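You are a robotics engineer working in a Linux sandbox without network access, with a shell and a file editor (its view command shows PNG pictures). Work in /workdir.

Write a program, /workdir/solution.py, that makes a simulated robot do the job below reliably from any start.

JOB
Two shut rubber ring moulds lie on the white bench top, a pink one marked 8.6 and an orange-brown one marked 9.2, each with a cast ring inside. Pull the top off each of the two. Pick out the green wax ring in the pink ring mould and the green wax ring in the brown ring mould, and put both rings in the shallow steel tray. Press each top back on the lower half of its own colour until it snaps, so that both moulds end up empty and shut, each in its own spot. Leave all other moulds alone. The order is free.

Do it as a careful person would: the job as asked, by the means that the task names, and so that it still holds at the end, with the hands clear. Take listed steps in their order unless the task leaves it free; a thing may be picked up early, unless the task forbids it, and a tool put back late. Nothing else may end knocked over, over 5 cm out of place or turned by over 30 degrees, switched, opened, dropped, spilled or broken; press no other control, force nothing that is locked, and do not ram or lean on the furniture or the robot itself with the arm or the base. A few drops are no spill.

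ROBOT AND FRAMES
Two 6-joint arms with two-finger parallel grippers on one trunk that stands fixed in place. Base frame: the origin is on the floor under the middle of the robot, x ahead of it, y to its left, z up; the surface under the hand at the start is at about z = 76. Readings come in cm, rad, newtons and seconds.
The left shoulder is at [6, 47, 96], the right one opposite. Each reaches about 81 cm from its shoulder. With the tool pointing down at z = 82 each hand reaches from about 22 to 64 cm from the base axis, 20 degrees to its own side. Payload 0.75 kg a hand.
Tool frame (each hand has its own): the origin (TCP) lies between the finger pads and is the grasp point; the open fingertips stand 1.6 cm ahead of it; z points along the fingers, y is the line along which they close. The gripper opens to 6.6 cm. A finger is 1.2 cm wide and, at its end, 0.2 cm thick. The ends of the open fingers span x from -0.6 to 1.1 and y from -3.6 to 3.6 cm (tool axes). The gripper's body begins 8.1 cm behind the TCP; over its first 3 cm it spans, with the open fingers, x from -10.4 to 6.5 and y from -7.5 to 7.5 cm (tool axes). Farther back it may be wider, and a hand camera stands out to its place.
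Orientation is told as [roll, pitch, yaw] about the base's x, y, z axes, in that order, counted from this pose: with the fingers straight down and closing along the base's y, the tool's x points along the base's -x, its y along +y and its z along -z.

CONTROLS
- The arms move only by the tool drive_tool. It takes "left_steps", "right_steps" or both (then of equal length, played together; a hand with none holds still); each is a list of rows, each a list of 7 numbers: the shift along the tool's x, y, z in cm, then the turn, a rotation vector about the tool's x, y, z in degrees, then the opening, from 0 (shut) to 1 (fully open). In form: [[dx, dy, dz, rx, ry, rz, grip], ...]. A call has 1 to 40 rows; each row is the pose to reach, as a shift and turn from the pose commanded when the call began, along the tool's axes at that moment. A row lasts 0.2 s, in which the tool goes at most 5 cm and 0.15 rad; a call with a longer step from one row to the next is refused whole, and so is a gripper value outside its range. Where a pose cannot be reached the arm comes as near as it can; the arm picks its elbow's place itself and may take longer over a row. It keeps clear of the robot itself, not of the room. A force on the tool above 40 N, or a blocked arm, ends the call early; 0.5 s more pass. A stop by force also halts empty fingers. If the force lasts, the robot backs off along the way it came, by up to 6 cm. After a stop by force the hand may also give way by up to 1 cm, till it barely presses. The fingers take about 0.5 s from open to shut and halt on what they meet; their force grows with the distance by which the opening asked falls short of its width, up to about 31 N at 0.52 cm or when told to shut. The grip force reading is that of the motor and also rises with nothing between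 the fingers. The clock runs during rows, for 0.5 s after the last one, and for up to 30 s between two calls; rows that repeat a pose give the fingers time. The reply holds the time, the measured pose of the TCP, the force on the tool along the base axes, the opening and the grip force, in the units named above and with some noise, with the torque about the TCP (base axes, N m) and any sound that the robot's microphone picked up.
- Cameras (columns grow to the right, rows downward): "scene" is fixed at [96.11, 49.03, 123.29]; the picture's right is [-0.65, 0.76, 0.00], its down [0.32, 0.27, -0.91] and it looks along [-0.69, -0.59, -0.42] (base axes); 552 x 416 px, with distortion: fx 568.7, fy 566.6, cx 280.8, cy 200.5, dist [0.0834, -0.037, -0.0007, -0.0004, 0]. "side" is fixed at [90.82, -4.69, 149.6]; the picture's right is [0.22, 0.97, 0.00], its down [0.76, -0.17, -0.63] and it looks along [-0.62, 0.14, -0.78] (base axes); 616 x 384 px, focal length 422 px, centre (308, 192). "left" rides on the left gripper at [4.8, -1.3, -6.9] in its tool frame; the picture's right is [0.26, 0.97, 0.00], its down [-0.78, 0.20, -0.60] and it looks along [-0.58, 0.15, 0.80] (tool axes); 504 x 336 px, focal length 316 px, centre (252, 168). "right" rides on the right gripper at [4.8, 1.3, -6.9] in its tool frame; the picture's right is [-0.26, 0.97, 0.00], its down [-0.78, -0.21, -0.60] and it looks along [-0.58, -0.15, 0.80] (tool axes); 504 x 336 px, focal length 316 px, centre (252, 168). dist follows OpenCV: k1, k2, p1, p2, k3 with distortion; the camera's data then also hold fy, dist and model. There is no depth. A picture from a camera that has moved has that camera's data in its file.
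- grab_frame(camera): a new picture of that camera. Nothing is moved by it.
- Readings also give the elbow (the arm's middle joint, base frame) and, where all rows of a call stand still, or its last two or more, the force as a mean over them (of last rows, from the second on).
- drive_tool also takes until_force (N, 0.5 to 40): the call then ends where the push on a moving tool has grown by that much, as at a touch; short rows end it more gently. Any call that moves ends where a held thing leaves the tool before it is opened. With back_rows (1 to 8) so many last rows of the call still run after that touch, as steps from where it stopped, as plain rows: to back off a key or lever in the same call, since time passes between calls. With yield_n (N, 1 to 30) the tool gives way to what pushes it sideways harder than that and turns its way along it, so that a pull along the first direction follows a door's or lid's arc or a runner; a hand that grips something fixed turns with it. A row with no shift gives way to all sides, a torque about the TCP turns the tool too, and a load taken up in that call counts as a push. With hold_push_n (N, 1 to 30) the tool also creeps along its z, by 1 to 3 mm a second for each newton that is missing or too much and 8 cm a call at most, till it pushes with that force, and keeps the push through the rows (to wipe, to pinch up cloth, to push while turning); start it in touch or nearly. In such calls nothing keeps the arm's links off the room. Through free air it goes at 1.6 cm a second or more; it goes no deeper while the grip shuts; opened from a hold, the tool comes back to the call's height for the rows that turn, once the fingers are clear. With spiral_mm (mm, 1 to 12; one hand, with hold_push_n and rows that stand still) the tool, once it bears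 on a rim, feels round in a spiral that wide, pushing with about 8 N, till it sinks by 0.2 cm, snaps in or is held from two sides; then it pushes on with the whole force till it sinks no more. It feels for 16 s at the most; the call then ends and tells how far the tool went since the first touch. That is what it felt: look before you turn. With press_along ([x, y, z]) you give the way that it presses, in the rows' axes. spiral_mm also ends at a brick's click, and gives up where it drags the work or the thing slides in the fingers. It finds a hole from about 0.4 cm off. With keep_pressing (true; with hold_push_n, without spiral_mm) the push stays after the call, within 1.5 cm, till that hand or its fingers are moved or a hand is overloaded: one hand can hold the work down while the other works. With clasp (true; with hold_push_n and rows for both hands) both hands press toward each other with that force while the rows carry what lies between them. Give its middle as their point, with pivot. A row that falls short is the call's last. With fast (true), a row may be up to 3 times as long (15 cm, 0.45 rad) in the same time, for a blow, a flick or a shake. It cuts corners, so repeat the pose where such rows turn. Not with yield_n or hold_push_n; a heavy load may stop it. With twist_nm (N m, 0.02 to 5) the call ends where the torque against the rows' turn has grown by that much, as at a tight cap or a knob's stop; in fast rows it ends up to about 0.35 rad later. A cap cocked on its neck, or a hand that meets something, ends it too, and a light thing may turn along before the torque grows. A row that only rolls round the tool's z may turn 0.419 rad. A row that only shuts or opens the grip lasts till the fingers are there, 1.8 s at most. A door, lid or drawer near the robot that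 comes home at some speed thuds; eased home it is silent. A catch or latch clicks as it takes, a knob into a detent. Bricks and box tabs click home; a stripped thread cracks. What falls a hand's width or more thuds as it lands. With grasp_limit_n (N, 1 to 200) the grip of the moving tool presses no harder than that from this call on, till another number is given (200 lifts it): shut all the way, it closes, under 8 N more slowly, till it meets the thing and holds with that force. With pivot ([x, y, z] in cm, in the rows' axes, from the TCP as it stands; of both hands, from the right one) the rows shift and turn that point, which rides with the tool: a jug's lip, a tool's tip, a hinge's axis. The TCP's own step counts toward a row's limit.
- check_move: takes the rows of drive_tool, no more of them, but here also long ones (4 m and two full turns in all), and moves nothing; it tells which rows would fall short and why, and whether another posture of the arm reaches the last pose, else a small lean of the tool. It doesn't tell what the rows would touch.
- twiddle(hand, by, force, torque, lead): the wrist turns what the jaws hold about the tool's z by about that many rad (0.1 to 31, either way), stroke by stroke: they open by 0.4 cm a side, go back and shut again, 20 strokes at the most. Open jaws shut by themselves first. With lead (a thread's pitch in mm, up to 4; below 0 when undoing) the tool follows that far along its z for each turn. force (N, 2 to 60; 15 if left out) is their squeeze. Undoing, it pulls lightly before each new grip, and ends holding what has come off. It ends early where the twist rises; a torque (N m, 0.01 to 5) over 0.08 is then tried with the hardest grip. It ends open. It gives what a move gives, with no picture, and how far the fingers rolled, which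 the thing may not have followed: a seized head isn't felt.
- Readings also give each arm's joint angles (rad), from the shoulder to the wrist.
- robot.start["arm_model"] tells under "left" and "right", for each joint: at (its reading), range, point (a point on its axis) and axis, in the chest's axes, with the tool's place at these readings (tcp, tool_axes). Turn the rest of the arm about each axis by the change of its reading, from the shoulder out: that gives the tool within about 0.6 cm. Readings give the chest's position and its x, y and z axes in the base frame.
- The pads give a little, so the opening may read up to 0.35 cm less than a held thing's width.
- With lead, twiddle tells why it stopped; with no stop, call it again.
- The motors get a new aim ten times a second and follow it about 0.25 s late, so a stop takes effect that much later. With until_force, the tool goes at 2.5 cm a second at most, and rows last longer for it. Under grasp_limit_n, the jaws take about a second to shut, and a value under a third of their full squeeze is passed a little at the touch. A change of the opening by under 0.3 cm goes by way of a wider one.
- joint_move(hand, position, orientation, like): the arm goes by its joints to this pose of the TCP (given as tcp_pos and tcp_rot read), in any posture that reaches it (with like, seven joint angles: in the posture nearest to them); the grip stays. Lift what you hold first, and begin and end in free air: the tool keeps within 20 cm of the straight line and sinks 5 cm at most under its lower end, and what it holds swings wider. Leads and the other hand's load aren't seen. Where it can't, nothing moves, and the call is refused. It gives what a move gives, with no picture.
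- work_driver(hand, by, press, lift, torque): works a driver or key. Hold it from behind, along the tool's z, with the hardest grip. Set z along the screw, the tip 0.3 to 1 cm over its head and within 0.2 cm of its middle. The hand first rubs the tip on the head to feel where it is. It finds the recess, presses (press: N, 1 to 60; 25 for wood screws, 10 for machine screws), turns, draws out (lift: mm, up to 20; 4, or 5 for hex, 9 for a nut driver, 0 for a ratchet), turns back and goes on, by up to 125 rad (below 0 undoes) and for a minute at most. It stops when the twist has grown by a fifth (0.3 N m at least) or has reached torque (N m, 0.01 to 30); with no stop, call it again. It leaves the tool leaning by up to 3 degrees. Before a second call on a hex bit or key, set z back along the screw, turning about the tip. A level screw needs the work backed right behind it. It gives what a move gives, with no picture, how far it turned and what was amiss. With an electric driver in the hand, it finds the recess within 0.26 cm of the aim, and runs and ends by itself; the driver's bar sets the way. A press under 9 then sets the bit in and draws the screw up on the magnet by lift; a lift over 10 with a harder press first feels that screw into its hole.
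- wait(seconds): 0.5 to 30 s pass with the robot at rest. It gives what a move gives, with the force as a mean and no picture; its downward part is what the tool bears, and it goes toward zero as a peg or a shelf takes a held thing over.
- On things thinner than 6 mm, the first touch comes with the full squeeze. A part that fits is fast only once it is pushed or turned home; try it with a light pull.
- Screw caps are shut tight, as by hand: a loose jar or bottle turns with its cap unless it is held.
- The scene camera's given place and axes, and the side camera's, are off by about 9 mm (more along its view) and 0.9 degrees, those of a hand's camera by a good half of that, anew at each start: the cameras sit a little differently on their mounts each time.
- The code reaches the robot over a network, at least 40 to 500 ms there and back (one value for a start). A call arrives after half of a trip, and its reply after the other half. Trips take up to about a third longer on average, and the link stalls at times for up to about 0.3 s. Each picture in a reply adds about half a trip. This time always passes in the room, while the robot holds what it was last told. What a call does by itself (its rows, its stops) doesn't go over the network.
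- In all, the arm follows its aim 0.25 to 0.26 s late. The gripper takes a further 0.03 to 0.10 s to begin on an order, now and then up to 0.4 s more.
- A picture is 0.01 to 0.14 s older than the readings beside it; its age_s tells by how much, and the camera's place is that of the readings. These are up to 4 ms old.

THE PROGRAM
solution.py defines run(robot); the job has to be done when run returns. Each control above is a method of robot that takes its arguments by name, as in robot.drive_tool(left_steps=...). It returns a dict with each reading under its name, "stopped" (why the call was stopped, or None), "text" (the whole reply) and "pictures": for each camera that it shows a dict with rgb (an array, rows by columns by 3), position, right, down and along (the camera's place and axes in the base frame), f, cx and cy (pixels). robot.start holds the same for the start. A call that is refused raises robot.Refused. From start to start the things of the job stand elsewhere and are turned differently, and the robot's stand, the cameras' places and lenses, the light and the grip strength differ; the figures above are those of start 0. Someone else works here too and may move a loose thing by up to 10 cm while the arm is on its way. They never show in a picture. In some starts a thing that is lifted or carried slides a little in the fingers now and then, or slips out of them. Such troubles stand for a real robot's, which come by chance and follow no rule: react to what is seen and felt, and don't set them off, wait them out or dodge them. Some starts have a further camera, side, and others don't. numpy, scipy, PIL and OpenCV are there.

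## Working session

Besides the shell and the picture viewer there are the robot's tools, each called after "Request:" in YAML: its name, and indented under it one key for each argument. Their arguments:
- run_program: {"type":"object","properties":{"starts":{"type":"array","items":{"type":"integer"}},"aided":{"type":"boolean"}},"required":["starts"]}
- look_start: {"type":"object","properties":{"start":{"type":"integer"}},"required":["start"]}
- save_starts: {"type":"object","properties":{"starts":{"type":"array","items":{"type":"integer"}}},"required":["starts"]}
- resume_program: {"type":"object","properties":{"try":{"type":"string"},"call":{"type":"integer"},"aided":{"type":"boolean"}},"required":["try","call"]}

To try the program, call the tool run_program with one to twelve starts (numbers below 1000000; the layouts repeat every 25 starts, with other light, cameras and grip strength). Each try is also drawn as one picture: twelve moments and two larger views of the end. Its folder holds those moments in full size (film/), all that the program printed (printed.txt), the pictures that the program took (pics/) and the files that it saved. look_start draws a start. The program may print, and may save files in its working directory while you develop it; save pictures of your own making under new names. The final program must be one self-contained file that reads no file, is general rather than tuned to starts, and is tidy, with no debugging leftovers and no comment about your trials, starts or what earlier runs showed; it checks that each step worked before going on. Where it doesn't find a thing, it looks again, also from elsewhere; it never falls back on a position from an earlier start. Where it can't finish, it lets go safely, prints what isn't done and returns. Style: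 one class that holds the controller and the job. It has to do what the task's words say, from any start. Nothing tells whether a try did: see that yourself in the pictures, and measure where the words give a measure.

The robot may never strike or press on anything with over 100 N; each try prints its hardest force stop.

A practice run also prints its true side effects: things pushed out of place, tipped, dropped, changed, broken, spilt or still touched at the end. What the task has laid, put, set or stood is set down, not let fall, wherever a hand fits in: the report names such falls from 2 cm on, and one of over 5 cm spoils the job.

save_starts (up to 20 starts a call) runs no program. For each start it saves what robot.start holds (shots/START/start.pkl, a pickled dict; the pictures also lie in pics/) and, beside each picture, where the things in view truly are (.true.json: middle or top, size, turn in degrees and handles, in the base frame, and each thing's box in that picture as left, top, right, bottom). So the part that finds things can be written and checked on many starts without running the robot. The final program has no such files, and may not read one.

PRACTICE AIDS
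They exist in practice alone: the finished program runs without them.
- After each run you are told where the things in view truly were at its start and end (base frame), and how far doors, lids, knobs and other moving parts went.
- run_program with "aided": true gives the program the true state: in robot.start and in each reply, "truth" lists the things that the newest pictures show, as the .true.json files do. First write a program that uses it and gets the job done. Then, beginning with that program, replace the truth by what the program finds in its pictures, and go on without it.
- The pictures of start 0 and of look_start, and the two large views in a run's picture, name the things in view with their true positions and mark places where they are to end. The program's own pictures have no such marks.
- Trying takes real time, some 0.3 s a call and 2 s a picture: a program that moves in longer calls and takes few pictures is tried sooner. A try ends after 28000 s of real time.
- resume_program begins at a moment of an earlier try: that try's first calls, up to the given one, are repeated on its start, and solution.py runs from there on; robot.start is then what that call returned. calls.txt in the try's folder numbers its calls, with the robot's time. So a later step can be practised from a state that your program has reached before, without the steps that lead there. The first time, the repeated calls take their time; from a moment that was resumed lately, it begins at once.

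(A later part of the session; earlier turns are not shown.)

Request:
run_program:
  starts: [102,103,104,105,108,110,111,112,115,116]
  aided: true

```text
start 102: the program ran to its end; ended at 340 s after 206 calls; force stops 0; side effects: none; picture: runs/017_start102/film.png
truly, at the start (base frame, cm): ring mould middle [40.0, 14.0, 77.0], turned -90.0 degrees; steel ring tray top [53.5, 4.0, 76.3], turned -92.0 degrees; ring mould middle [40.0, 0.0, 77.0], turned 0.0 degrees; emergency stop middle [50.5, 46.3, 105.7], slid to 0.0 (shut 0.0, open 0.7); power switch middle [49.5, 47.2, 96.4], turned to 90.0 degrees (shut 0.0, open 90.0); mould top middle [40.0, 14.0, 78.5], turned -90.0 degrees; mould top middle [40.0, 0.0, 78.5], turned 0.0 degrees; talc tin lid middle [54.5, 20.0, 77.8], turned -90.0 degrees; talc tin middle [54.5, 20.0, 77.1], turned -90.0 degrees; bench scale tare button middle [53.4, -22.5, 77.9], slid to -0.0 (shut 0.0, open 0.2); steel ring tray middle [53.5, 4.0, 76.8], turned -92.0 degrees
truly, at the end (base frame, cm): ring mould middle [40.0, 14.0, 77.0], turned -90.0 degrees; steel ring tray top [53.5, 4.0, 76.3], turned -92.0 degrees; ring mould middle [40.1, -0.1, 77.0], turned 1.0 degrees; emergency stop middle [50.5, 46.3, 105.7], slid to 0.0 (shut 0.0, open 0.7); rubber stamp middle [54.0, -34.0, 79.6], turned -84.0 degrees; mould top middle [40.0, 14.0, 78.5], turned -89.0 degrees; bench scale tare button middle [53.4, -22.5, 77.9], slid to -0.0 (shut 0.0, open 0.2); talc tin lid middle [54.5, 20.0, 77.8], turned -90.0 degrees; talc tin middle [54.5, 20.0, 77.1], turned -90.0 degrees; ink pad middle [57.0, -48.0, 76.8], turned -90.0 degrees; bench scale middle [62.0, -17.0, 76.9], turned -90.0 degrees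; mould top middle [40.1, -0.1, 78.5], turned 0.0 degrees; batch card middle [69.0, -36.0, 76.0], its own corners [[64.4, -29.7, 76.0], [65.1, -42.7, 76.0], [73.6, -42.3, 76.0], [72.9, -29.3, 76.0]], 100% lying open; steel ring tray middle [53.5, 4.0, 76.8], turned -92.0 degrees; talc pouch middle [32.4, 70.4, 77.8]; scrap wax tub middle [70.0, 21.0, 78.7], turned -95.0 degrees
truly, parts that move: emergency stop slides from 0 (shut) to 7 (open) mm: 0 at the start, 0 to 0 on the way, 0 at the end; power switch turns from 0 (shut) to 90 (open) degrees: 90 at the start, 90 to 90 on the way, 90 at the end; bench scale tare button slides from 0 (shut) to 2 (open) mm: -0 at the start, -0 to -0 on the way, -0 at the end
the left arm cannot reach [45.  3. 84.]

start 103: the program ran to its end; ended at 324 s after 207 calls; force stops 0; side effects: none; picture: runs/017_start103/film.png
truly, at the start (base frame, cm): ring mould middle [40.0, 14.0, 77.0], turned -90.0 degrees; steel ring tray top [54.9, 1.7, 76.3], turned -98.0 degrees; ring mould middle [40.0, 0.0, 77.0], turned 0.0 degrees; mould top middle [40.0, 14.0, 78.5], turned -90.0 degrees; emergency stop middle [50.5, 46.3, 105.7], slid to 0.0 (shut 0.0, open 0.7); power switch middle [49.5, 47.2, 96.4], turned to 90.0 degrees (shut 0.0, open 90.0); mould top middle [40.0, 0.0, 78.5], turned 0.0 degrees; talc tin lid middle [54.5, 20.0, 77.8], turned -90.0 degrees; talc tin middle [54.5, 20.0, 77.1], turned -90.0 degrees; steel ring tray middle [54.9, 1.7, 76.8], turned -98.0 degrees; bench scale tare button middle [53.4, -22.5, 77.9], slid to -0.0 (shut 0.0, open 0.2); wax offcut middle [68.1, 22.9, 76.7], turned -80.0 degrees; wax offcut middle [65.2, 9.7, 76.4], turned -50.0 degrees; scrap wax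 tub middle [70.0, 21.0, 78.7], turned -95.0 degrees; wax offcut middle [70.2, 18.9, 76.7], turned -120.0 degrees
truly, at the end (base frame, cm): ring mould middle [39.9, 14.1, 77.0], turned -90.0 degrees; wax ring middle [56.0, -2.5, 76.7], turned -131.0 degrees; steel ring tray top [54.9, 1.7, 76.3], turned -98.0 degrees; ring mould middle [40.1, -0.1, 77.0], turned 0.0 degrees; wax ring middle [54.4, 4.4, 76.7], turned 50.0 degrees; power switch middle [49.5, 47.2, 96.4], turned to 90.0 degrees (shut 0.0, open 90.0); emergency stop middle [50.5, 46.3, 105.7], slid to 0.0 (shut 0.0, open 0.7); rubber stamp middle [54.0, -34.0, 79.6], turned -84.0 degrees; mould top middle [39.9, 14.1, 78.5], turned -90.0 degrees; bench scale tare button middle [53.4, -22.5, 77.9], slid to -0.0 (shut 0.0, open 0.2); talc tin lid middle [54.5, 20.0, 77.8], turned -90.0 degrees; talc tin middle [54.5, 20.0, 77.1], turned -90.0 degrees; ink pad middle [57.0, -48.0, 76.8], turned -90.0 degrees; bench scale middle [62.0, -17.0, 76.9], turned -90.0 degrees; mould top middle [40.1, -0.1, 78.5], turned 0.0 degrees; talc pouch middle [32.4, 70.4, 77.8]
truly, parts that move: emergency stop slides from 0 (shut) to 7 (open) mm: 0 at the start, 0 to 0 on the way, 0 at the end; power switch turns from 0 (shut) to 90 (open) degrees: 90 at the start, 90 to 90 on the way, 90 at the end; bench scale tare button slides from 0 (shut) to 2 (open) mm: -0 at the start, -0 to -0 on the way, -0 at the end

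start 104: the program ran to its end; ended at 248 s after 156 calls; force stops 0; side effects: cooling mould was pushed out of place; picture: runs/017_start104/film.png
truly, at the start (base frame, cm): ring mould middle [40.0, 14.0, 77.0], turned -90.0 degrees; steel ring tray top [54.0, 3.8, 76.3], turned -83.0 degrees; ring mould middle [40.0, 0.0, 77.0], turned 0.0 degrees; emergency stop middle [50.5, 46.3, 105.7], slid to 0.0 (shut 0.0, open 0.7); mould top middle [40.0, 0.0, 78.5], turned 0.0 degrees; power switch middle [49.5, 47.2, 96.4], turned to 90.0 degrees (shut 0.0, open 90.0); heat key middle [54.7, 51.0, 98.9], slid to -0.0 (shut 0.0, open 0.2); bench scale tare button middle [53.4, -22.5, 77.9], slid to -0.0 (shut 0.0, open 0.2); mould top middle [40.0, 14.0, 78.5], turned -90.0 degrees; zero key middle [54.3, 51.3, 96.3], slid to -0.0 (shut 0.0, open 0.2); fan key middle [56.7, 53.2, 98.9], slid to -0.0 (shut 0.0, open 0.2); talc tin lid middle [54.5, 20.0, 77.8], turned -90.0 degrees; talc tin middle [54.5, 20.0, 77.1], turned -90.0 degrees; steel ring tray middle [54.0, 3.8, 76.8], turned -83.0 degrees; rubber stamp middle [54.0, -34.0, 79.6], turned -84.0 degrees; bench scale middle [62.0, -17.0, 76.9], turned -90.0 degrees
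truly, at the end (base frame, cm): ring mould middle [39.7, 13.9, 77.0], turned -45.0 degrees; steel ring tray top [54.0, 3.8, 76.3], turned -83.0 degrees; ring mould middle [39.9, 0.0, 77.0], turned 1.0 degrees; wax ring middle [55.1, 3.3, 76.7], turned -44.0 degrees; rubber stamp middle [54.0, -34.0, 79.6], turned -84.0 degrees; mould top middle [40.5, 14.9, 78.8], turned -45.0 degrees; bench scale tare button middle [53.4, -22.5, 77.9], slid to -0.0 (shut 0.0, open 0.2); talc tin lid middle [54.5, 20.0, 77.8], turned -90.0 degrees; talc tin middle [54.5, 20.0, 77.1], turned -90.0 degrees; ink pad middle [57.0, -48.0, 76.8], turned -90.0 degrees; bench scale middle [62.0, -17.0, 76.9], turned -90.0 degrees; mould top middle [39.9, 0.0, 78.5], turned 1.0 degrees; batch card middle [69.0, -36.0, 76.0], its own corners [[64.4, -29.7, 76.0], [65.1, -42.7, 76.0], [73.6, -42.3, 76.0], [72.9, -29.3, 76.0]], 100% lying open; steel ring tray middle [54.0, 3.8, 76.8], turned -83.0 degrees; talc pouch middle [32.4, 70.4, 77.8]; scrap wax tub middle [70.0, 21.0, 78.7], turned -95.0 degrees
truly, parts that move: emergency stop slides from 0 (shut) to 7 (open) mm: 0 at the start, 0 to 0 on the way, 0 at the end; power switch turns from 0 (shut) to 90 (open) degrees: 90 at the start, 90 to 90 on the way, 90 at the end; heat key slides from 0 (shut) to 2 (open) mm: -0 at the start, -0 to -0 on the way, -0 at the end; bench scale tare button slides from 0 (shut) to 2 (open) mm: -0 at the start, -0 to -0 on the way, -0 at the end; zero key slides from 0 (shut) to 2 (open) mm: -0 at the start, -0 to -0 on the way, -0 at the end; fan key slides from 0 (shut) to 2 (open) mm: -0 at the start, -0 to -0 on the way, -0 at the end
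the left arm was stopped: stopped in row 3 (left hand): the held thing left the tool; the commanded pose is now the measured one
the halves of the pink mould are not to be seen
Not done: the ring of the pink mould is not in the tray.

start 105: the program ran to its end; ended at 362 s after 205 calls; force stops 0; side effects: none; picture: runs/017_start105/film.png
truly, at the start (base frame, cm): ring mould middle [40.0, 14.0, 77.0], turned -90.0 degrees; steel ring tray top [54.0, 3.4, 76.3], turned -104.0 degrees; ring mould middle [40.0, 0.0, 77.0], turned 0.0 degrees; mould top middle [40.0, 0.0, 78.5], turned 0.0 degrees; mould top middle [40.0, 14.0, 78.5], turned -90.0 degrees; power switch middle [49.5, 47.2, 96.4], turned to 90.0 degrees (shut 0.0, open 90.0); talc tin lid middle [54.5, 20.0, 77.8], turned -90.0 degrees; talc tin middle [54.5, 20.0, 77.1], turned -90.0 degrees; bench scale tare button middle [53.4, -22.5, 77.9], slid to -0.0 (shut 0.0, open 0.2); steel ring tray middle [54.0, 3.4, 76.8], turned -104.0 degrees; zero key middle [54.3, 51.3, 96.3], slid to -0.0 (shut 0.0, open 0.2); bench scale middle [62.0, -17.0, 76.9], turned -90.0 degrees; rubber stamp middle [54.0, -34.0, 79.6], turned -84.0 degrees; wax offcut middle [65.2, 9.7, 76.4], turned -50.0 degrees; scrap wax tub middle [70.0, 21.0, 78.7], turned -95.0 degrees
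truly, at the end (base frame, cm): ring mould middle [40.1, 14.2, 77.0], turned -91.0 degrees; wax ring middle [53.8, 6.5, 76.7], turned -101.0 degrees; steel ring tray top [54.0, 3.4, 76.3], turned -104.0 degrees; ring mould middle [40.1, 0.1, 77.0], turned 0.0 degrees; wax ring middle [53.6, 1.9, 76.7], turned -44.0 degrees; rubber stamp middle [54.0, -34.0, 79.6], turned -84.0 degrees; mould top middle [40.1, 14.2, 78.5], turned -90.0 degrees; bench scale tare button middle [53.4, -22.5, 77.9], slid to -0.0 (shut 0.0, open 0.2); talc tin lid middle [54.5, 20.0, 77.8], turned -90.0 degrees; talc tin middle [54.5, 20.0, 77.1], turned -90.0 degrees; ink pad middle [57.0, -48.0, 76.8], turned -90.0 degrees; bench scale middle [62.0, -17.0, 76.9], turned -90.0 degrees; mould top middle [40.1, 0.1, 78.5], turned 0.0 degrees; batch card middle [69.0, -36.0, 76.0], its own corners [[64.4, -29.7, 76.0], [65.1, -42.7, 76.0], [73.6, -42.3, 76.0], [72.9, -29.3, 76.0]], 100% lying open; talc pouch middle [32.4, 70.4, 77.8]; steel ring tray middle [54.0, 3.4, 76.8], turned -104.0 degrees
truly, parts that move: power switch turns from 0 (shut) to 90 (open) degrees: 90 at the start, 90 to 90 on the way, 90 at the end; bench scale tare button slides from 0 (shut) to 2 (open) mm: -0 at the start, -0 to -0 on the way, -0 at the end; zero key slides from 0 (shut) to 2 (open) mm: -0 at the start, -0 to -0 on the way, -0 at the end
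the left arm cannot reach [45.  3. 84.]

start 108: the program ran to its end; ended at 283 s after 203 calls; force stops 0; side effects: none; picture: runs/017_start108/film.png
truly, at the start (base frame, cm): ring mould middle [40.0, 14.0, 77.0], turned -90.0 degrees; steel ring tray top [52.8, 2.1, 76.3], turned -177.0 degrees; ring mould middle [40.0, 0.0, 77.0], turned 0.0 degrees; talc tin lid middle [54.5, 20.0, 77.8], turned -90.0 degrees; mould top middle [40.0, 0.0, 78.5], turned 0.0 degrees; talc tin middle [54.5, 20.0, 77.1], turned -90.0 degrees; mould top middle [40.0, 14.0, 78.5], turned -90.0 degrees; wax offcut middle [68.1, 22.9, 76.7], turned -80.0 degrees; steel ring tray middle [52.8, 2.1, 76.8], turned -177.0 degrees; bench scale tare button middle [53.4, -22.5, 77.9], slid to -0.0 (shut 0.0, open 0.2); scrap wax tub middle [70.0, 21.0, 78.7], turned -95.0 degrees; wax offcut middle [70.2, 18.9, 76.7], turned -120.0 degrees; wax offcut middle [72.3, 23.3, 76.7], turned 80.0 degrees; wax offcut middle [65.2, 9.7, 76.4], turned -50.0 degrees; bench scale middle [62.0, -17.0, 76.9], turned -90.0 degrees; rubber stamp middle [54.0, -34.0, 79.6], turned -84.0 degrees
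truly, at the end (base frame, cm): ring mould middle [40.3, 13.8, 77.0], turned -90.0 degrees; wax ring middle [57.2, -0.3, 76.7], turned -133.0 degrees; steel ring tray top [52.8, 2.1, 76.3], turned -177.0 degrees; ring mould middle [39.9, 0.0, 77.0], turned 0.0 degrees; wax ring middle [50.4, 2.6, 76.7], turned 44.0 degrees; emergency stop middle [50.5, 46.3, 105.7], slid to 0.0 (shut 0.0, open 0.7); rubber stamp middle [54.0, -34.0, 79.6], turned -84.0 degrees; mould top middle [40.3, 13.8, 78.5], turned -90.0 degrees; bench scale tare button middle [53.4, -22.5, 77.9], slid to -0.0 (shut 0.0, open 0.2); talc tin lid middle [54.5, 20.0, 77.8], turned -90.0 degrees; talc tin middle [54.5, 20.0, 77.1], turned -90.0 degrees; ink pad middle [57.0, -48.0, 76.8], turned -90.0 degrees; mould top middle [39.9, 0.0, 78.5], turned 0.0 degrees; bench scale middle [62.0, -17.0, 76.9], turned -90.0 degrees; wax offcut middle [68.1, 22.9, 76.7], turned -80.0 degrees; batch card middle [69.0, -36.0, 76.0], its own corners [[64.4, -29.7, 76.0], [65.1, -42.7, 76.0], [73.6, -42.3, 76.0], [72.9, -29.3, 76.0]], 100% lying open
truly, parts that move: bench scale tare button slides from 0 (shut) to 2 (open) mm: -0 at the start, -0 to -0 on the way, -0 at the end; emergency stop slides from 0 (shut) to 7 (open) mm: 0 at the start, 0 to 0 on the way, 0 at the end

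start 110: the program ran to its end; ended at 363 s after 207 calls; force stops 0; side effects: none; picture: runs/017_start110/film.png
truly, at the start (base frame, cm): ring mould middle [40.0, 9.0, 77.0], turned -90.0 degrees; steel ring tray top [53.1, -5.8, 76.3], turned 2.0 degrees; ring mould middle [40.0, -5.0, 77.0], turned 0.0 degrees; mould top middle [40.0, -5.0, 78.5], turned 0.0 degrees; mould top middle [40.0, 9.0, 78.5], turned -90.0 degrees; power switch middle [49.5, 42.2, 96.4], turned to 90.0 degrees (shut 0.0, open 90.0); steel ring tray middle [53.1, -5.8, 76.8], turned 2.0 degrees; bench scale tare button middle [53.4, -27.5, 77.9], slid to -0.0 (shut 0.0, open 0.2); talc tin lid middle [54.5, 15.0, 77.8], turned -90.0 degrees; heat key middle [54.7, 46.0, 98.9], slid to -0.0 (shut 0.0, open 0.2); talc tin middle [54.5, 15.0, 77.1], turned -90.0 degrees; zero key middle [54.3, 46.3, 96.3], slid to -0.0 (shut 0.0, open 0.2); bench scale middle [62.0, -22.0, 76.9], turned -90.0 degrees; time minus key middle [56.2, 48.5, 96.3], slid to -0.0 (shut 0.0, open 0.2); rubber stamp middle [54.0, -39.0, 79.6], turned -84.0 degrees
truly, at the end (base frame, cm): ring mould middle [40.1, 9.0, 77.0], turned -90.0 degrees; wax ring middle [56.1, -7.3, 76.7], turned -137.0 degrees; steel ring tray top [53.1, -5.8, 76.3], turned 2.0 degrees; ring mould middle [39.9, -5.0, 77.0], turned 0.0 degrees; wax ring middle [50.8, -5.6, 76.7], turned -76.0 degrees; rubber stamp middle [54.0, -39.0, 79.6], turned -84.0 degrees; bench scale tare button middle [53.4, -27.5, 77.9], slid to -0.0 (shut 0.0, open 0.2); mould top middle [40.1, 9.0, 78.5], turned -90.0 degrees; talc tin lid middle [54.5, 15.0, 77.8], turned -90.0 degrees; talc tin middle [54.5, 15.0, 77.1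], turned -90.0 degrees; ink pad middle [57.0, -53.0, 76.8], turned -90.0 degrees; mould top middle [39.9, -5.0, 78.5], turned 0.0 degrees; bench scale middle [62.0, -22.0, 76.9], turned -90.0 degrees; talc pouch middle [32.4, 65.4, 77.8]; steel ring tray middle [53.1, -5.8, 76.8], turned 2.0 degrees; batch card middle [69.0, -41.0, 76.0], its own corners [[64.4, -34.7, 76.0], [65.1, -47.7, 76.0], [73.6, -47.3, 76.0], [72.9, -34.3, 76.0]], 100% lying open
truly, parts that move: power switch turns from 0 (shut) to 90 (open) degrees: 90 at the start, 90 to 90 on the way, 90 at the end; bench scale tare button slides from 0 (shut) to 2 (open) mm: -0 at the start, -0 to -0 on the way, -0 at the end; heat key slides from 0 (shut) to 2 (open) mm: -0 at the start, -0 to -0 on the way, -0 at the end; zero key slides from 0 (shut) to 2 (open) mm: -0 at the start, -0 to -0 on the way, -0 at the end; time minus key slides from 0 (shut) to 2 (open) mm: -0 at the start, -0 to -0 on the way, -0 at the end; time plus key slides from 0 (shut) to 2 (open) mm: -0 at the start, -0 to -0 on the way, -0 at the end; temp minus key slides from 0 (shut) to 2 (open) mm: -0 at the start, -0 to -0 on the way, -0 at the end; first program key slides from 0 (shut) to 2 (open) mm: -0 at the start, -0 to -0 on the way, -0 at the end

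start 111: the program ran to its end; ended at 599 s after 371 calls; force stops 0; side effects: none; picture: runs/017_start111/film.png
truly, at the start (base frame, cm): ring mould middle [40.0, 14.0, 77.0], turned -90.0 degrees; steel ring tray top [56.3, -0.5, 76.3], turned 8.0 degrees; ring mould middle [40.0, 0.0, 77.0], turned 0.0 degrees; emergency stop middle [50.5, 46.3, 105.7], slid to 0.0 (shut 0.0, open 0.7); mould top middle [40.0, 0.0, 78.5], turned 0.0 degrees; power switch middle [49.5, 47.2, 96.4], turned to 90.0 degrees (shut 0.0, open 90.0); mould top middle [40.0, 14.0, 78.5], turned -90.0 degrees; bench scale tare button middle [53.4, -22.5, 77.9], slid to -0.0 (shut 0.0, open 0.2); talc tin lid middle [54.5, 20.0, 77.8], turned -90.0 degrees; talc tin middle [54.5, 20.0, 77.1], turned -90.0 degrees; steel ring tray middle [56.3, -0.5, 76.8], turned 8.0 degrees; bench scale middle [62.0, -17.0, 76.9], turned -90.0 degrees; rubber stamp middle [54.0, -34.0, 79.6], turned -84.0 degrees
truly, at the end (base frame, cm): ring mould middle [33.7, 13.3, 77.0], turned -44.0 degrees; wax ring middle [34.4, 14.1, 77.6], turned -45.0 degrees; steel ring tray top [56.3, -0.5, 76.3], turned 8.0 degrees; ring mould middle [39.9, -0.1, 77.0], turned 0.0 degrees; wax ring middle [39.9, 1.0, 77.6], turned 0.0 degrees; mould top middle [31.7, 23.2, 76.8], turned -45.0 degrees; emergency stop middle [50.5, 46.3, 105.7], slid to 0.0 (shut 0.0, open 0.7); rubber stamp middle [54.0, -34.0, 79.6], turned -84.0 degrees; bench scale tare button middle [53.4, -22.5, 77.9], slid to -0.0 (shut 0.0, open 0.2); talc tin lid middle [54.5, 20.0, 77.8], turned -90.0 degrees; talc tin middle [54.5, 20.0, 77.1], turned -90.0 degrees; ink pad middle [57.0, -48.0, 76.8], turned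 -90.0 degrees; mould top middle [31.9, 2.2, 76.8], turned 1.0 degrees; bench scale middle [62.0, -17.0, 76.9], turned -90.0 degrees; talc pouch middle [32.4, 70.4, 77.8]; batch card middle [69.0, -36.0, 76.0], its own corners [[64.4, -29.7, 76.0], [65.1, -42.7, 76.0], [73.6, -42.3, 76.0], [72.9, -29.3, 76.0]], 100% lying open
truly, parts that move: emergency stop slides from 0 (shut) to 7 (open) mm: 0 at the start, 0 to 0 on the way, 0 at the end; power switch turns from 0 (shut) to 90 (open) degrees: 90 at the start, 90 to 90 on the way, 90 at the end; bench scale tare button slides from 0 (shut) to 2 (open) mm: -0 at the start, -0 to -0 on the way, -0 at the end
the right arm was stopped: stopped in row 3 (right hand): the held thing left the tool; the commanded pose is now the measured one
the halves of the brown mould are not to be seen
the fingers have missed the ring of the pink mould
the fingers have missed the ring of the pink mould
the fingers have missed the ring of the pink mould
the fingers have missed the ring of the pink mould
the fingers have missed the ring of the pink mould
the fingers have missed the ring of the pink mould
the fingers have missed the ring of the pink mould
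the fingers have missed the ring of the pink mould
the fingers have missed the ring of the pink mould
the fingers have missed the ring of the pink mould
Not done: the ring of the brown mould is not in the tray.
Not done: the ring of the pink mould is not in the tray.

start 112: the program ran to its end; ended at 330 s after 226 calls; force stops 0; side effects: none; picture: runs/017_start112/film.png
truly, at the start (base frame, cm): ring mould middle [40.0, 14.0, 77.0], turned -90.0 degrees; steel ring tray top [52.5, 3.6, 76.3], turned -106.0 degrees; ring mould middle [40.0, 0.0, 77.0], turned 0.0 degrees; mould top middle [40.0, 0.0, 78.5], turned 0.0 degrees; mould top middle [40.0, 14.0, 78.5], turned -90.0 degrees; bench scale tare button middle [53.4, -22.5, 77.9], slid to -0.0 (shut 0.0, open 0.2); steel ring tray middle [52.5, 3.6, 76.8], turned -106.0 degrees; power switch middle [49.5, 47.2, 96.4], turned to 90.0 degrees (shut 0.0, open 90.0); talc tin lid middle [54.5, 20.0, 77.8], turned -90.0 degrees; bench scale middle [62.0, -17.0, 76.9], turned -90.0 degrees; rubber stamp middle [54.0, -34.0, 79.6], turned -84.0 degrees; talc tin middle [54.5, 20.0, 77.1], turned -90.0 degrees
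truly, at the end (base frame, cm): ring mould middle [40.1, 14.0, 77.0], turned -90.0 degrees; wax ring middle [53.9, 5.5, 76.7], turned -161.0 degrees; steel ring tray top [52.5, 3.6, 76.3], turned -106.0 degrees; ring mould middle [40.0, -0.1, 77.0], turned 0.0 degrees; wax ring middle [51.7, 1.4, 76.7], turned -12.0 degrees; rubber stamp middle [54.0, -34.0, 79.6], turned -84.0 degrees; mould top middle [40.1, 14.0, 78.5], turned -90.0 degrees; bench scale tare button middle [53.4, -22.5, 77.9], slid to -0.0 (shut 0.0, open 0.2); talc tin lid middle [54.5, 20.0, 77.8], turned -90.0 degrees; talc tin middle [54.5, 20.0, 77.1], turned -90.0 degrees; ink pad middle [57.0, -48.0, 76.8], turned -90.0 degrees; bench scale middle [62.0, -17.0, 76.9], turned -90.0 degrees; mould top middle [40.0, -0.1, 78.5], turned 0.0 degrees; batch card middle [69.0, -36.0, 76.0], its own corners [[64.4, -29.7, 76.0], [65.1, -42.7, 76.0], [73.6, -42.3, 76.0], [72.9, -29.3, 76.0]], 100% lying open; talc pouch middle [32.4, 70.4, 77.8]; steel ring tray middle [52.5, 3.6, 76.8], turned -106.0 degrees
truly, parts that move: bench scale tare button slides from 0 (shut) to 2 (open) mm: -0 at the start, -0 to -0 on the way, -0 at the end; power switch turns from 0 (shut) to 90 (open) degrees: 90 at the start, 90 to 90 on the way, 90 at the end
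the left arm was stopped: stopped in row 3 (left hand): the held thing left the tool; the commanded pose is now the measured one

start 115: the program ran to its end; ended at 720 s after 484 calls; force stops 0; side effects: none; picture: runs/017_start115/film.png
truly, at the start (base frame, cm): ring mould middle [40.0, 9.0, 77.0], turned -90.0 degrees; steel ring tray top [53.2, -2.2, 76.3], turned 63.0 degrees; ring mould middle [40.0, -5.0, 77.0], turned 0.0 degrees; mould top middle [40.0, -5.0, 78.5], turned 0.0 degrees; mould top middle [40.0, 9.0, 78.5], turned -90.0 degrees; bench scale tare button middle [53.4, -27.5, 77.9], slid to -0.0 (shut 0.0, open 0.2); steel ring tray middle [53.2, -2.2, 76.8], turned 63.0 degrees; power switch middle [49.5, 42.2, 96.4], turned to 90.0 degrees (shut 0.0, open 90.0); talc tin lid middle [54.5, 15.0, 77.8], turned -90.0 degrees; talc tin middle [54.5, 15.0, 77.1], turned -90.0 degrees; bench scale middle [62.0, -22.0, 76.9], turned -90.0 degrees; rubber stamp middle [54.0, -39.0, 79.6], turned -84.0 degrees
truly, at the end (base frame, cm): ring mould middle [38.7, 9.2, 77.0], turned -61.0 degrees; wax ring middle [55.4, 0.8, 76.7], turned -103.0 degrees; steel ring tray top [53.2, -2.2, 76.3], turned 63.0 degrees; ring mould middle [39.9, -5.0, 77.0], turned 0.0 degrees; wax ring middle [52.7, -4.2, 76.7], turned -49.0 degrees; mould top middle [30.7, 18.5, 76.8], turned -77.0 degrees; rubber stamp middle [54.0, -39.0, 79.6], turned -84.0 degrees; bench scale tare button middle [53.4, -27.5, 77.9], slid to -0.0 (shut 0.0, open 0.2); talc tin lid middle [54.5, 15.0, 77.8], turned -90.0 degrees; talc tin middle [54.5, 15.0, 77.1], turned -90.0 degrees; ink pad middle [57.0, -53.0, 76.8], turned -90.0 degrees;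 mould top middle [39.9, -5.0, 78.5], turned 1.0 degrees; bench scale middle [62.0, -22.0, 76.9], turned -90.0 degrees; talc pouch middle [32.4, 65.4, 77.8]; batch card middle [69.0, -41.0, 76.0], its own corners [[64.4, -34.7, 76.0], [65.1, -47.7, 76.0], [73.6, -47.3, 76.0], [72.9, -34.3, 76.0]], 100% lying open; steel ring tray middle [53.2, -2.2, 76.8], turned 63.0 degrees
truly, parts that move: bench scale tare button slides from 0 (shut) to 2 (open) mm: -0 at the start, -0 to -0 on the way, -0 at the end; power switch turns from 0 (shut) to 90 (open) degrees: 90 at the start, 90 to 90 on the way, 90 at the end; zero key slides from 0 (shut) to 2 (open) mm: -0 at the start, -0 to -0 on the way, -0 at the end; third program key slides from 0 (shut) to 2 (open) mm: -0 at the start, -0 to -0 on the way, -0 at the end
the right arm was stopped: stopped in row 5 (right hand): the held thing left the tool; the commanded pose is now the measured one
the pink top has not snapped on
the pink top has not snapped on
the left hand has missed the mould
the left hand has missed the mould
the left hand has missed the mould
the pink top has not snapped on
the left hand has missed the mould
the left hand has missed the mould
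the left hand has missed the mould
Not done: the pink mould is not shut and in its spot.

start 116: the program ran to its end; ended at 406 s after 222 calls; force stops 0; side effects: none; picture: runs/017_start116/film.png
truly, at the start (base frame, cm): ring mould middle [40.0, 14.0, 77.0], turned -90.0 degrees; steel ring tray top [56.1, 1.1, 76.3], turned 94.0 degrees; ring mould middle [40.0, 0.0, 77.0], turned 0.0 degrees; mould top middle [40.0, 14.0, 78.5], turned -90.0 degrees; mould top middle [40.0, 0.0, 78.5], turned 0.0 degrees; talc tin lid middle [54.5, 20.0, 77.8], turned -90.0 degrees; talc tin middle [54.5, 20.0, 77.1], turned -90.0 degrees; steel ring tray middle [56.1, 1.1, 76.8], turned 94.0 degrees; bench scale tare button middle [53.4, -22.5, 77.9], slid to -0.0 (shut 0.0, open 0.2)
truly, at the end (base frame, cm): ring mould middle [40.1, 14.0, 77.0], turned -90.0 degrees; wax ring middle [56.0, 4.0, 76.7], turned -161.0 degrees; steel ring tray top [56.1, 1.1, 76.3], turned 94.0 degrees; ring mould middle [40.0, 0.1, 77.0], turned 0.0 degrees; wax ring middle [57.0, 0.4, 76.7], turned -49.0 degrees; mould top middle [40.1, 14.0, 78.5], turned -90.0 degrees; rubber stamp middle [54.0, -34.0, 79.6], turned -84.0 degrees; bench scale tare button middle [53.4, -22.5, 77.9], slid to -0.0 (shut 0.0, open 0.2); talc tin lid middle [54.5, 20.0, 77.8], turned -90.0 degrees; talc tin middle [54.5, 20.0, 77.1], turned -90.0 degrees; ink pad middle [57.0, -48.0, 76.8], turned -90.0 degrees; mould top middle [40.0, 0.1, 78.5], turned 0.0 degrees; bench scale middle [62.0, -17.0, 76.9], turned -90.0 degrees; talc pouch middle [32.4, 70.4, 77.8]; batch card middle [69.0, -36.0, 76.0], its own corners [[64.4, -29.7, 76.0], [65.1, -42.7, 76.0], [73.6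, -42.3, 76.0], [72.9, -29.3, 76.0]], 100% lying open; scrap wax tub middle [70.0, 21.0, 78.7], turned -95.0 degrees
truly, parts that move: bench scale tare button slides from 0 (shut) to 2 (open) mm: -0 at the start, -0 to -0 on the way, -0 at the end; power switch turns from 0 (shut) to 90 (open) degrees: 90 at the start, 90 to 90 on the way, 90 at the end
the left arm was stopped: stopped in row 3 (left hand): the held thing left the tool; the commanded pose is now the measured one
```

```bash
cd /workdir; python3 dev/sum.py 017 | cut -c1-330 | sed 's/stopped in row.*left the tool.*/SLIP/' | uniq | head -70; for s in 104 111 112 115 116; do echo == $s; grep -B7 -A3 -m1 "left the tool" runs/017_start$s/log.txt | cut -c1-130; done
```

```text
017_start102 cal10:.08 |b:split <pop> <snap> <pop@split> |b:move_ring tr.86 r.45 tr.59 r.58 |b:shut 
    !!152.9 shut the left arm cannot reach [45. 3. 84.]
    stocklt |b:shut lv.90 ih.97 <snap10> lv.00 |p:split <pop> |p:split |p:move_ring tr.85 r.44 tr.58 r.59 r.42 |p:shut lv.83 ih.98 <snap6> lv.00
017_start103 cal10:.09 |b:split <pop> <snap> <pop@split> |b:move_ring tr.77 r.35 tr.48 r.53 |b:shut lv.90 ih.97 <snap10> lv.00 |p:split |p:split <pop> |p:move_ring tr.79 r.28 tr.45 r.90 r.83 |p:shut lv.97 ih.90 <snap10> lv.00
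017_start104 cal10:.05 |b:split <pop> <snap> <pop@split> |b:move_ring tr.89 r.48 tr.54 r.73 |b:shut lv.90 ih.98 <snap10> lv.00 |p:split <pop> <snap> |p:split <pop> 
    !!217.4 split the left arm was stopped: SLIP
    stock stock stock stock 
    !!244.7 take_stock the halves of the pink mould are not to be seen
   
017_start105 cal10:.08 |b:split <pop> |b:move_ring tr.72 r.53 tr.52 r.50 |b:shut 
    !!157.6 shut the left arm cannot reach [45. 3. 84.]
    stockt stocktl |b:shut lv.90 ih.98 <snap6> lv.00 |p:split |p:split <pop@split> |p:move_ring tr.83 r.40 tr.64 r.72 r.54 |p:shut lv.87 ih.98 <snap10> lv.00
017_start108 cal10:.09 |b:split <pop@split> |b:move_ring tr.64 r.39 tr.65 r.30 |b:shut lv.91 ih.98 <snap14> lv.00 |p:split |p:split <pop> |p:move_ring tr.78 r.36 tr.55 r.68 r.54 |p:shut lv.97 ih.91 <snap10> lv.00
017_start110 cal10:.11 |b:split <pop@split> |b:move_ring tr.78 r.43 tr.64 r.59 |b:shut lv.91 ih.98 <snap10> lv.00 |p:split <pop> <snap> |p:split <pop@split> |p:move_ring tr.51 r.26 tr.44 r.73 r.65 |p:shut lv.85 ih.97 <snap10> lv.00
017_start111 cal10:.05 |b:split <pop@split> |b:move_ring tr.83 r.36 
    !!119.2 move_ring the right arm was stopped: SLIP
    stock stockl stocklw stocklwt stocklwt 
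    !!152.9 take_stock the halves of the brown mould are not to be seen
    |p:split <pop> |p:split |p:move_ring tr.80 r.24 
    !!24.7 move_ring the fingers have missed the ring of the pink mould
    stockt stocktl |p:move_ring tr.82 r.25 
    !!278.8 move_ring the fingers have missed the ring of the pink mould
    stockt stocktl |p:move_ring tr.81 r.24 
    !!316.1 move_ring the fingers have missed the ring of the pink mould
    stockt stocktl |p:move_ring tr.82 r.23 
    !!353.7 move_ring the fingers have missed the ring of the pink mould
    stockt stocktl |p:move_ring tr.78 r.23 
    !!391.1 move_ring the fingers have missed the ring of the pink mould
    stockt stocktl |p:move_ring tr.81 r.22 
    !!428.8 move_ring the fingers have missed the ring of the pink mould
    stockt stocktl |p:move_ring tr.83 r.22 
    !!466.5 move_ring the fingers have missed the ring of the pink mould
    stockt stocktl |p:move_ring tr.80 r.24 
    !!502.5 move_ring the fingers have missed the ring of the pink mould
    stockt stocktl |p:move_ring tr.79 r.23 
    !!54.1 move_ring the fingers have missed the ring of the pink mould
    stockt stocktl |p:move_ring tr.79 r.23 
    !!577.4 move_ring the fingers have missed the ring of the pink mould
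    stockt stocktl
017_start112 cal10:.09 |b:split <pop@split> |b:move_ring tr.82 r.50 tr.70 r.85 |b:shut lv.93 ih.98 <snap10> lv.00 |p:split |p:split <pop@split> |p:move_ring tr.83 r.42 
    !!24.4 move_ring the left arm was stopped: SLIP
    stocklt r.25 |p:move_ring tr.84 r.41 tr.59 r.72 |p:shut lv.97 ih.94 <snap6> lv.00
017_start115 cal10:.05 |b:split <pop@split> |b:move_ring tr.79 r.44 tr.56 r.76 |b:shut 
    !!166.5 shut the right arm was stopped: SLIP
    stocklt |b:shut lv.88 ih.97 <snap14> lv.00 |p:split |p:split <pop@split> |p:move_ring tr.78 r.47 tr.62 r.72 r.47 |p:shut lv.85 ih.97 lv.73 
    !!40.9 shut the pink top has not snapped on
    stocklt |p:shut lv.88 ih.97 lv.89 
    !!46.0 shut the pink top has not snapped on
    stocklt |p:shut 
    !!486.4 shut the left hand has missed the mould
    stocklt |p:shut 
    !!519.9 shut the left hand has missed the mould
    stocklt |p:shut 
    !!553.9 shut the left hand has missed the mould
    stocklt |p:shut lv.92 ih.91 lv.89 
    !!617.4 shut the pink top has not snapped on
    stocklt |p:shut 
    !!643.3 shut the left hand has missed the mould
    stocklt |p:shut 
    !!674.1 shut the left hand has missed the mould
    stocklt |p:shut 
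    !!706.5 shut the left hand has missed the mould
    stocklt
017_start116 cal10:.06 |b:split <pop@split> |b:move_ring tr.83 r.48 tr.52 r.71 |b:shut lv.93 ih.98 <snap6> lv.00 |p:split <pop0> <snap> |p:split <pop@split> |p:move_ring tr.83 r.38 
    !!293.2 move_ring the left arm was stopped: SLIP
    stockt stocktl r.23 |p:move_ring tr.80 r.31 tr.64 r.73 r.61 |p:shut lv.97 ih.96 <snap10> lv.00
== 104
212.1 split/clamp/settle left [40.   14.05 78.43] [ 45. -26.] err [-0.12  0.   -0.03] 0.2 F[-8.1, 5.7, 4.8] o 6.59  
213.5 grip left (0,) -> 4.96 gf 33.0 at [39.92 14.02 78.36] pop
      T ring mould [39.6, 13.7, 77.0] yaw -45.0 tilt 0 z [76.0, 78.0]
      T mould top [39.6, 13.7, 78.5] yaw -45.0 tilt 0 z [77.7, 79.3]
215.3 split left [39.92 14.02 79.56] [ 45. -26.] err [-0.04  0.06 -0.23] 0.2 F[-2.3, 1.9, -10.4] o 4.96  
      T ring mould [39.6, 13.7, 77.0] yaw -46.0 tilt 0 z [76.0, 78.0]
      T mould top [39.6, 13.8, 79.5] yaw -45.0 tilt 0 z [78.7, 80.3]
217.4 split left [41.71 15.8  79.76] [ 45. -26.] err [ 0.01  0.03 -0.09] 0.2 F[-1.0, 0.6, 1.1] o 0.0  stopped in row 3 (left hand)
      T mould top [40.5, 14.7, 78.8] yaw -45.0 tilt 7 z [77.6, 79.9]
TROUBLE split the left arm was stopped: stopped in row 3 (left hand): the held thing left the tool; the commanded pose is now the 
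218.6 grip left (3.4,) -> 3.4 gf 0.0 at [41.76 15.85 79.7 ] 
== 111
   ring [41.24  0.23 77.78] h92.0 t0.0 0.3632814
   sight brown lower [41.24 -0.06 76.08] h90.4 t0.1
113.8 grip right (3.4,) -> 3.38 gf 0.0 at [41.46 -3.65 82.73] 
114.9 move_ring/settle right [41.23  0.14 78.86] [90. 15.] err [-0.04 -0.09  0.1 ] 0.4 F[-13.6, -15.8, 3.3] o 3.38  
116.6 move_ring right [41.23  0.14 77.76] [90. 15.] err [-0.   -0.15  0.08] 0.3 F[-1.8, -1.3, 8.4] o 3.35  
117.8 grip right (0,) -> 2.08 gf 13.2 at [41.22 -0.18 77.84] 
      T wax ring [39.8, 1.0, 77.6] yaw 0.0 tilt 9 z [76.7, 78.4]
119.2 move_ring right [41.22 -0.18 78.64] [91. 14.] err [ 0.18 -0.15 -0.01] 0.3 F[3.4, 2.9, 2.3] o 0.03  stopped in row 3 (right h
TROUBLE move_ring the right arm was stopped: stopped in row 3 (right hand): the held thing left the tool; the commanded pose is no
122.0 clear_hands/let_go/park/travel left [34.02 33.99 92.  ] [-30.   0.] err [-0.1   0.12  0.37] 0.6 F[12.2, -6.8, 0.0] o 6.57  
123.3 grip right (3.4,) -> 3.38 gf 0.0 at [41.37 -0.29 78.6 ] 
== 112
   ring [39.91 13.07 77.78] h44.0 t0.0 0.4223611
   sight pink lower [39.76 13.03 76.02] h43.7 t0.1
235.0 grip left (3.4,) -> 3.38 gf 0.1 at [38.03 11.49 83.55] 
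236.0 move_ring/settle left [39.9  13.17 78.8 ] [44.  0.] err [-0.03 -0.01  0.04] 0.4 F[3.4, -3.1, 4.9] o 3.38  
237.5 move_ring left [39.9  13.17 77.7 ] [44.  0.] err [ 0.   -0.03  0.05] 0.3 F[3.6, -2.3, 5.9] o 3.38  
238.7 grip left (0,) -> 2.23 gf 12.5 at [39.87 13.2  77.68] 
      T ring mould [39.8, 13.4, 77.0] yaw -46.0 tilt 0 z [76.0, 78.0]
240.4 move_ring left [39.87 13.2  78.48] [44.  0.] err [ 0.1  -0.09  0.14] 0.1 F[3.1, -3.5, 0.5] o 0.41  stopped in row 3 (left ha
      T ring mould [40.2, 13.8, 77.0] yaw -45.0 tilt 0 z [76.0, 78.0]
      T wax ring [41.0, 14.5, 77.6] yaw -46.0 tilt 4 z [76.9, 78.3]
TROUBLE move_ring the left arm was stopped: stopped in row 3 (left hand): the held thing left the tool; the commanded pose is now 
== 115
160.2 shut/approach/travel right [31.61 -2.58 83.18] [-89. -26.] err [-0.16 -0.12  0.23] 0.4 F[11.0, 13.2, -4.3] o 6.59  
   picture 19 right
   sight brown top [31.63 -2.89 76.  ] h90.7 t0.0
161.8 shut/clamp/settle right [31.63 -3.09 78.22] [-89. -26.] err [-0.24 -0.05  0.18] 0.1 F[1.7, 3.0, 5.3] o 6.59  
162.9 shut/clamp/settle right [31.63 -3.09 76.72] [-89. -26.] err [-0.12  0.09  0.22] 0.3 F[-5.0, -5.9, 5.3] o 6.59  
164.3 grip right (0,) -> 4.94 gf 26.3 at [31.54 -2.98 76.91] 
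      T mould top [31.7, -2.8, 76.8] yaw 0.0 tilt 0 z [76.0, 77.6]
166.5 shut/carry right [31.54 -2.98 79.7 ] [-90. -26.] err [-0.05  0.04  0.22] 0.2 F[1.2, 1.6, 1.3] o 0.0  stopped in row 5 (right
      T mould top [31.7, -3.1, 76.8] yaw 0.0 tilt 0 z [76.0, 77.5]
TROUBLE shut the right arm was stopped: stopped in row 5 (right hand): the held thing left the tool; the commanded pose is now the
167.9 grip right (3.4,) -> 3.39 gf 0.0 at [31.54 -2.9  79.99] 
== 116
285.8 grip left (3.4,) -> 3.41 gf 0.1 at [38.58 11.85 83.64] 
287.1 move_ring/settle left [40.4  13.5  78.85] [45.  0.] err [-0.06  0.1   0.15] 0.2 F[2.0, -2.4, 4.7] o 3.41  
288.1 move_ring/settle left [40.4  13.5  78.85] [45.  0.] err [0.11 0.02 0.08] 0.1 F[-10.5, 10.6, 2.4] o 3.41  
289.8 move_ring left [40.4  13.5  77.75] [45.  0.] err [-0.01  0.06 -0.02] 0.1 F[0.1, -0.7, 4.7] o 3.41  
291.3 grip left (0,) -> 2.21 gf 12.2 at [40.31 13.6  77.66] 
      T ring mould [40.0, 13.6, 77.0] yaw -45.0 tilt 0 z [76.0, 78.0]
      T wax ring [40.8, 14.4, 77.6] yaw -46.0 tilt 4 z [76.9, 78.3]
293.2 move_ring left [40.31 13.6  78.46] [45. -0.] err [ 0.13 -0.08  0.07] 0.2 F[-0.8, 1.2, 0.6] o 0.34  stopped in row 3 (left ha
      T ring mould [41.0, 14.7, 77.0] yaw -45.0 tilt 0 z [76.0, 78.0]
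      T wax ring [41.8, 15.5, 77.6] yaw -44.0 tilt 4 z [76.9, 78.3]
TROUBLE move_ring the left arm was stopped: stopped in row 3 (left hand): the held thing left the tool; the commanded pose is now 
```

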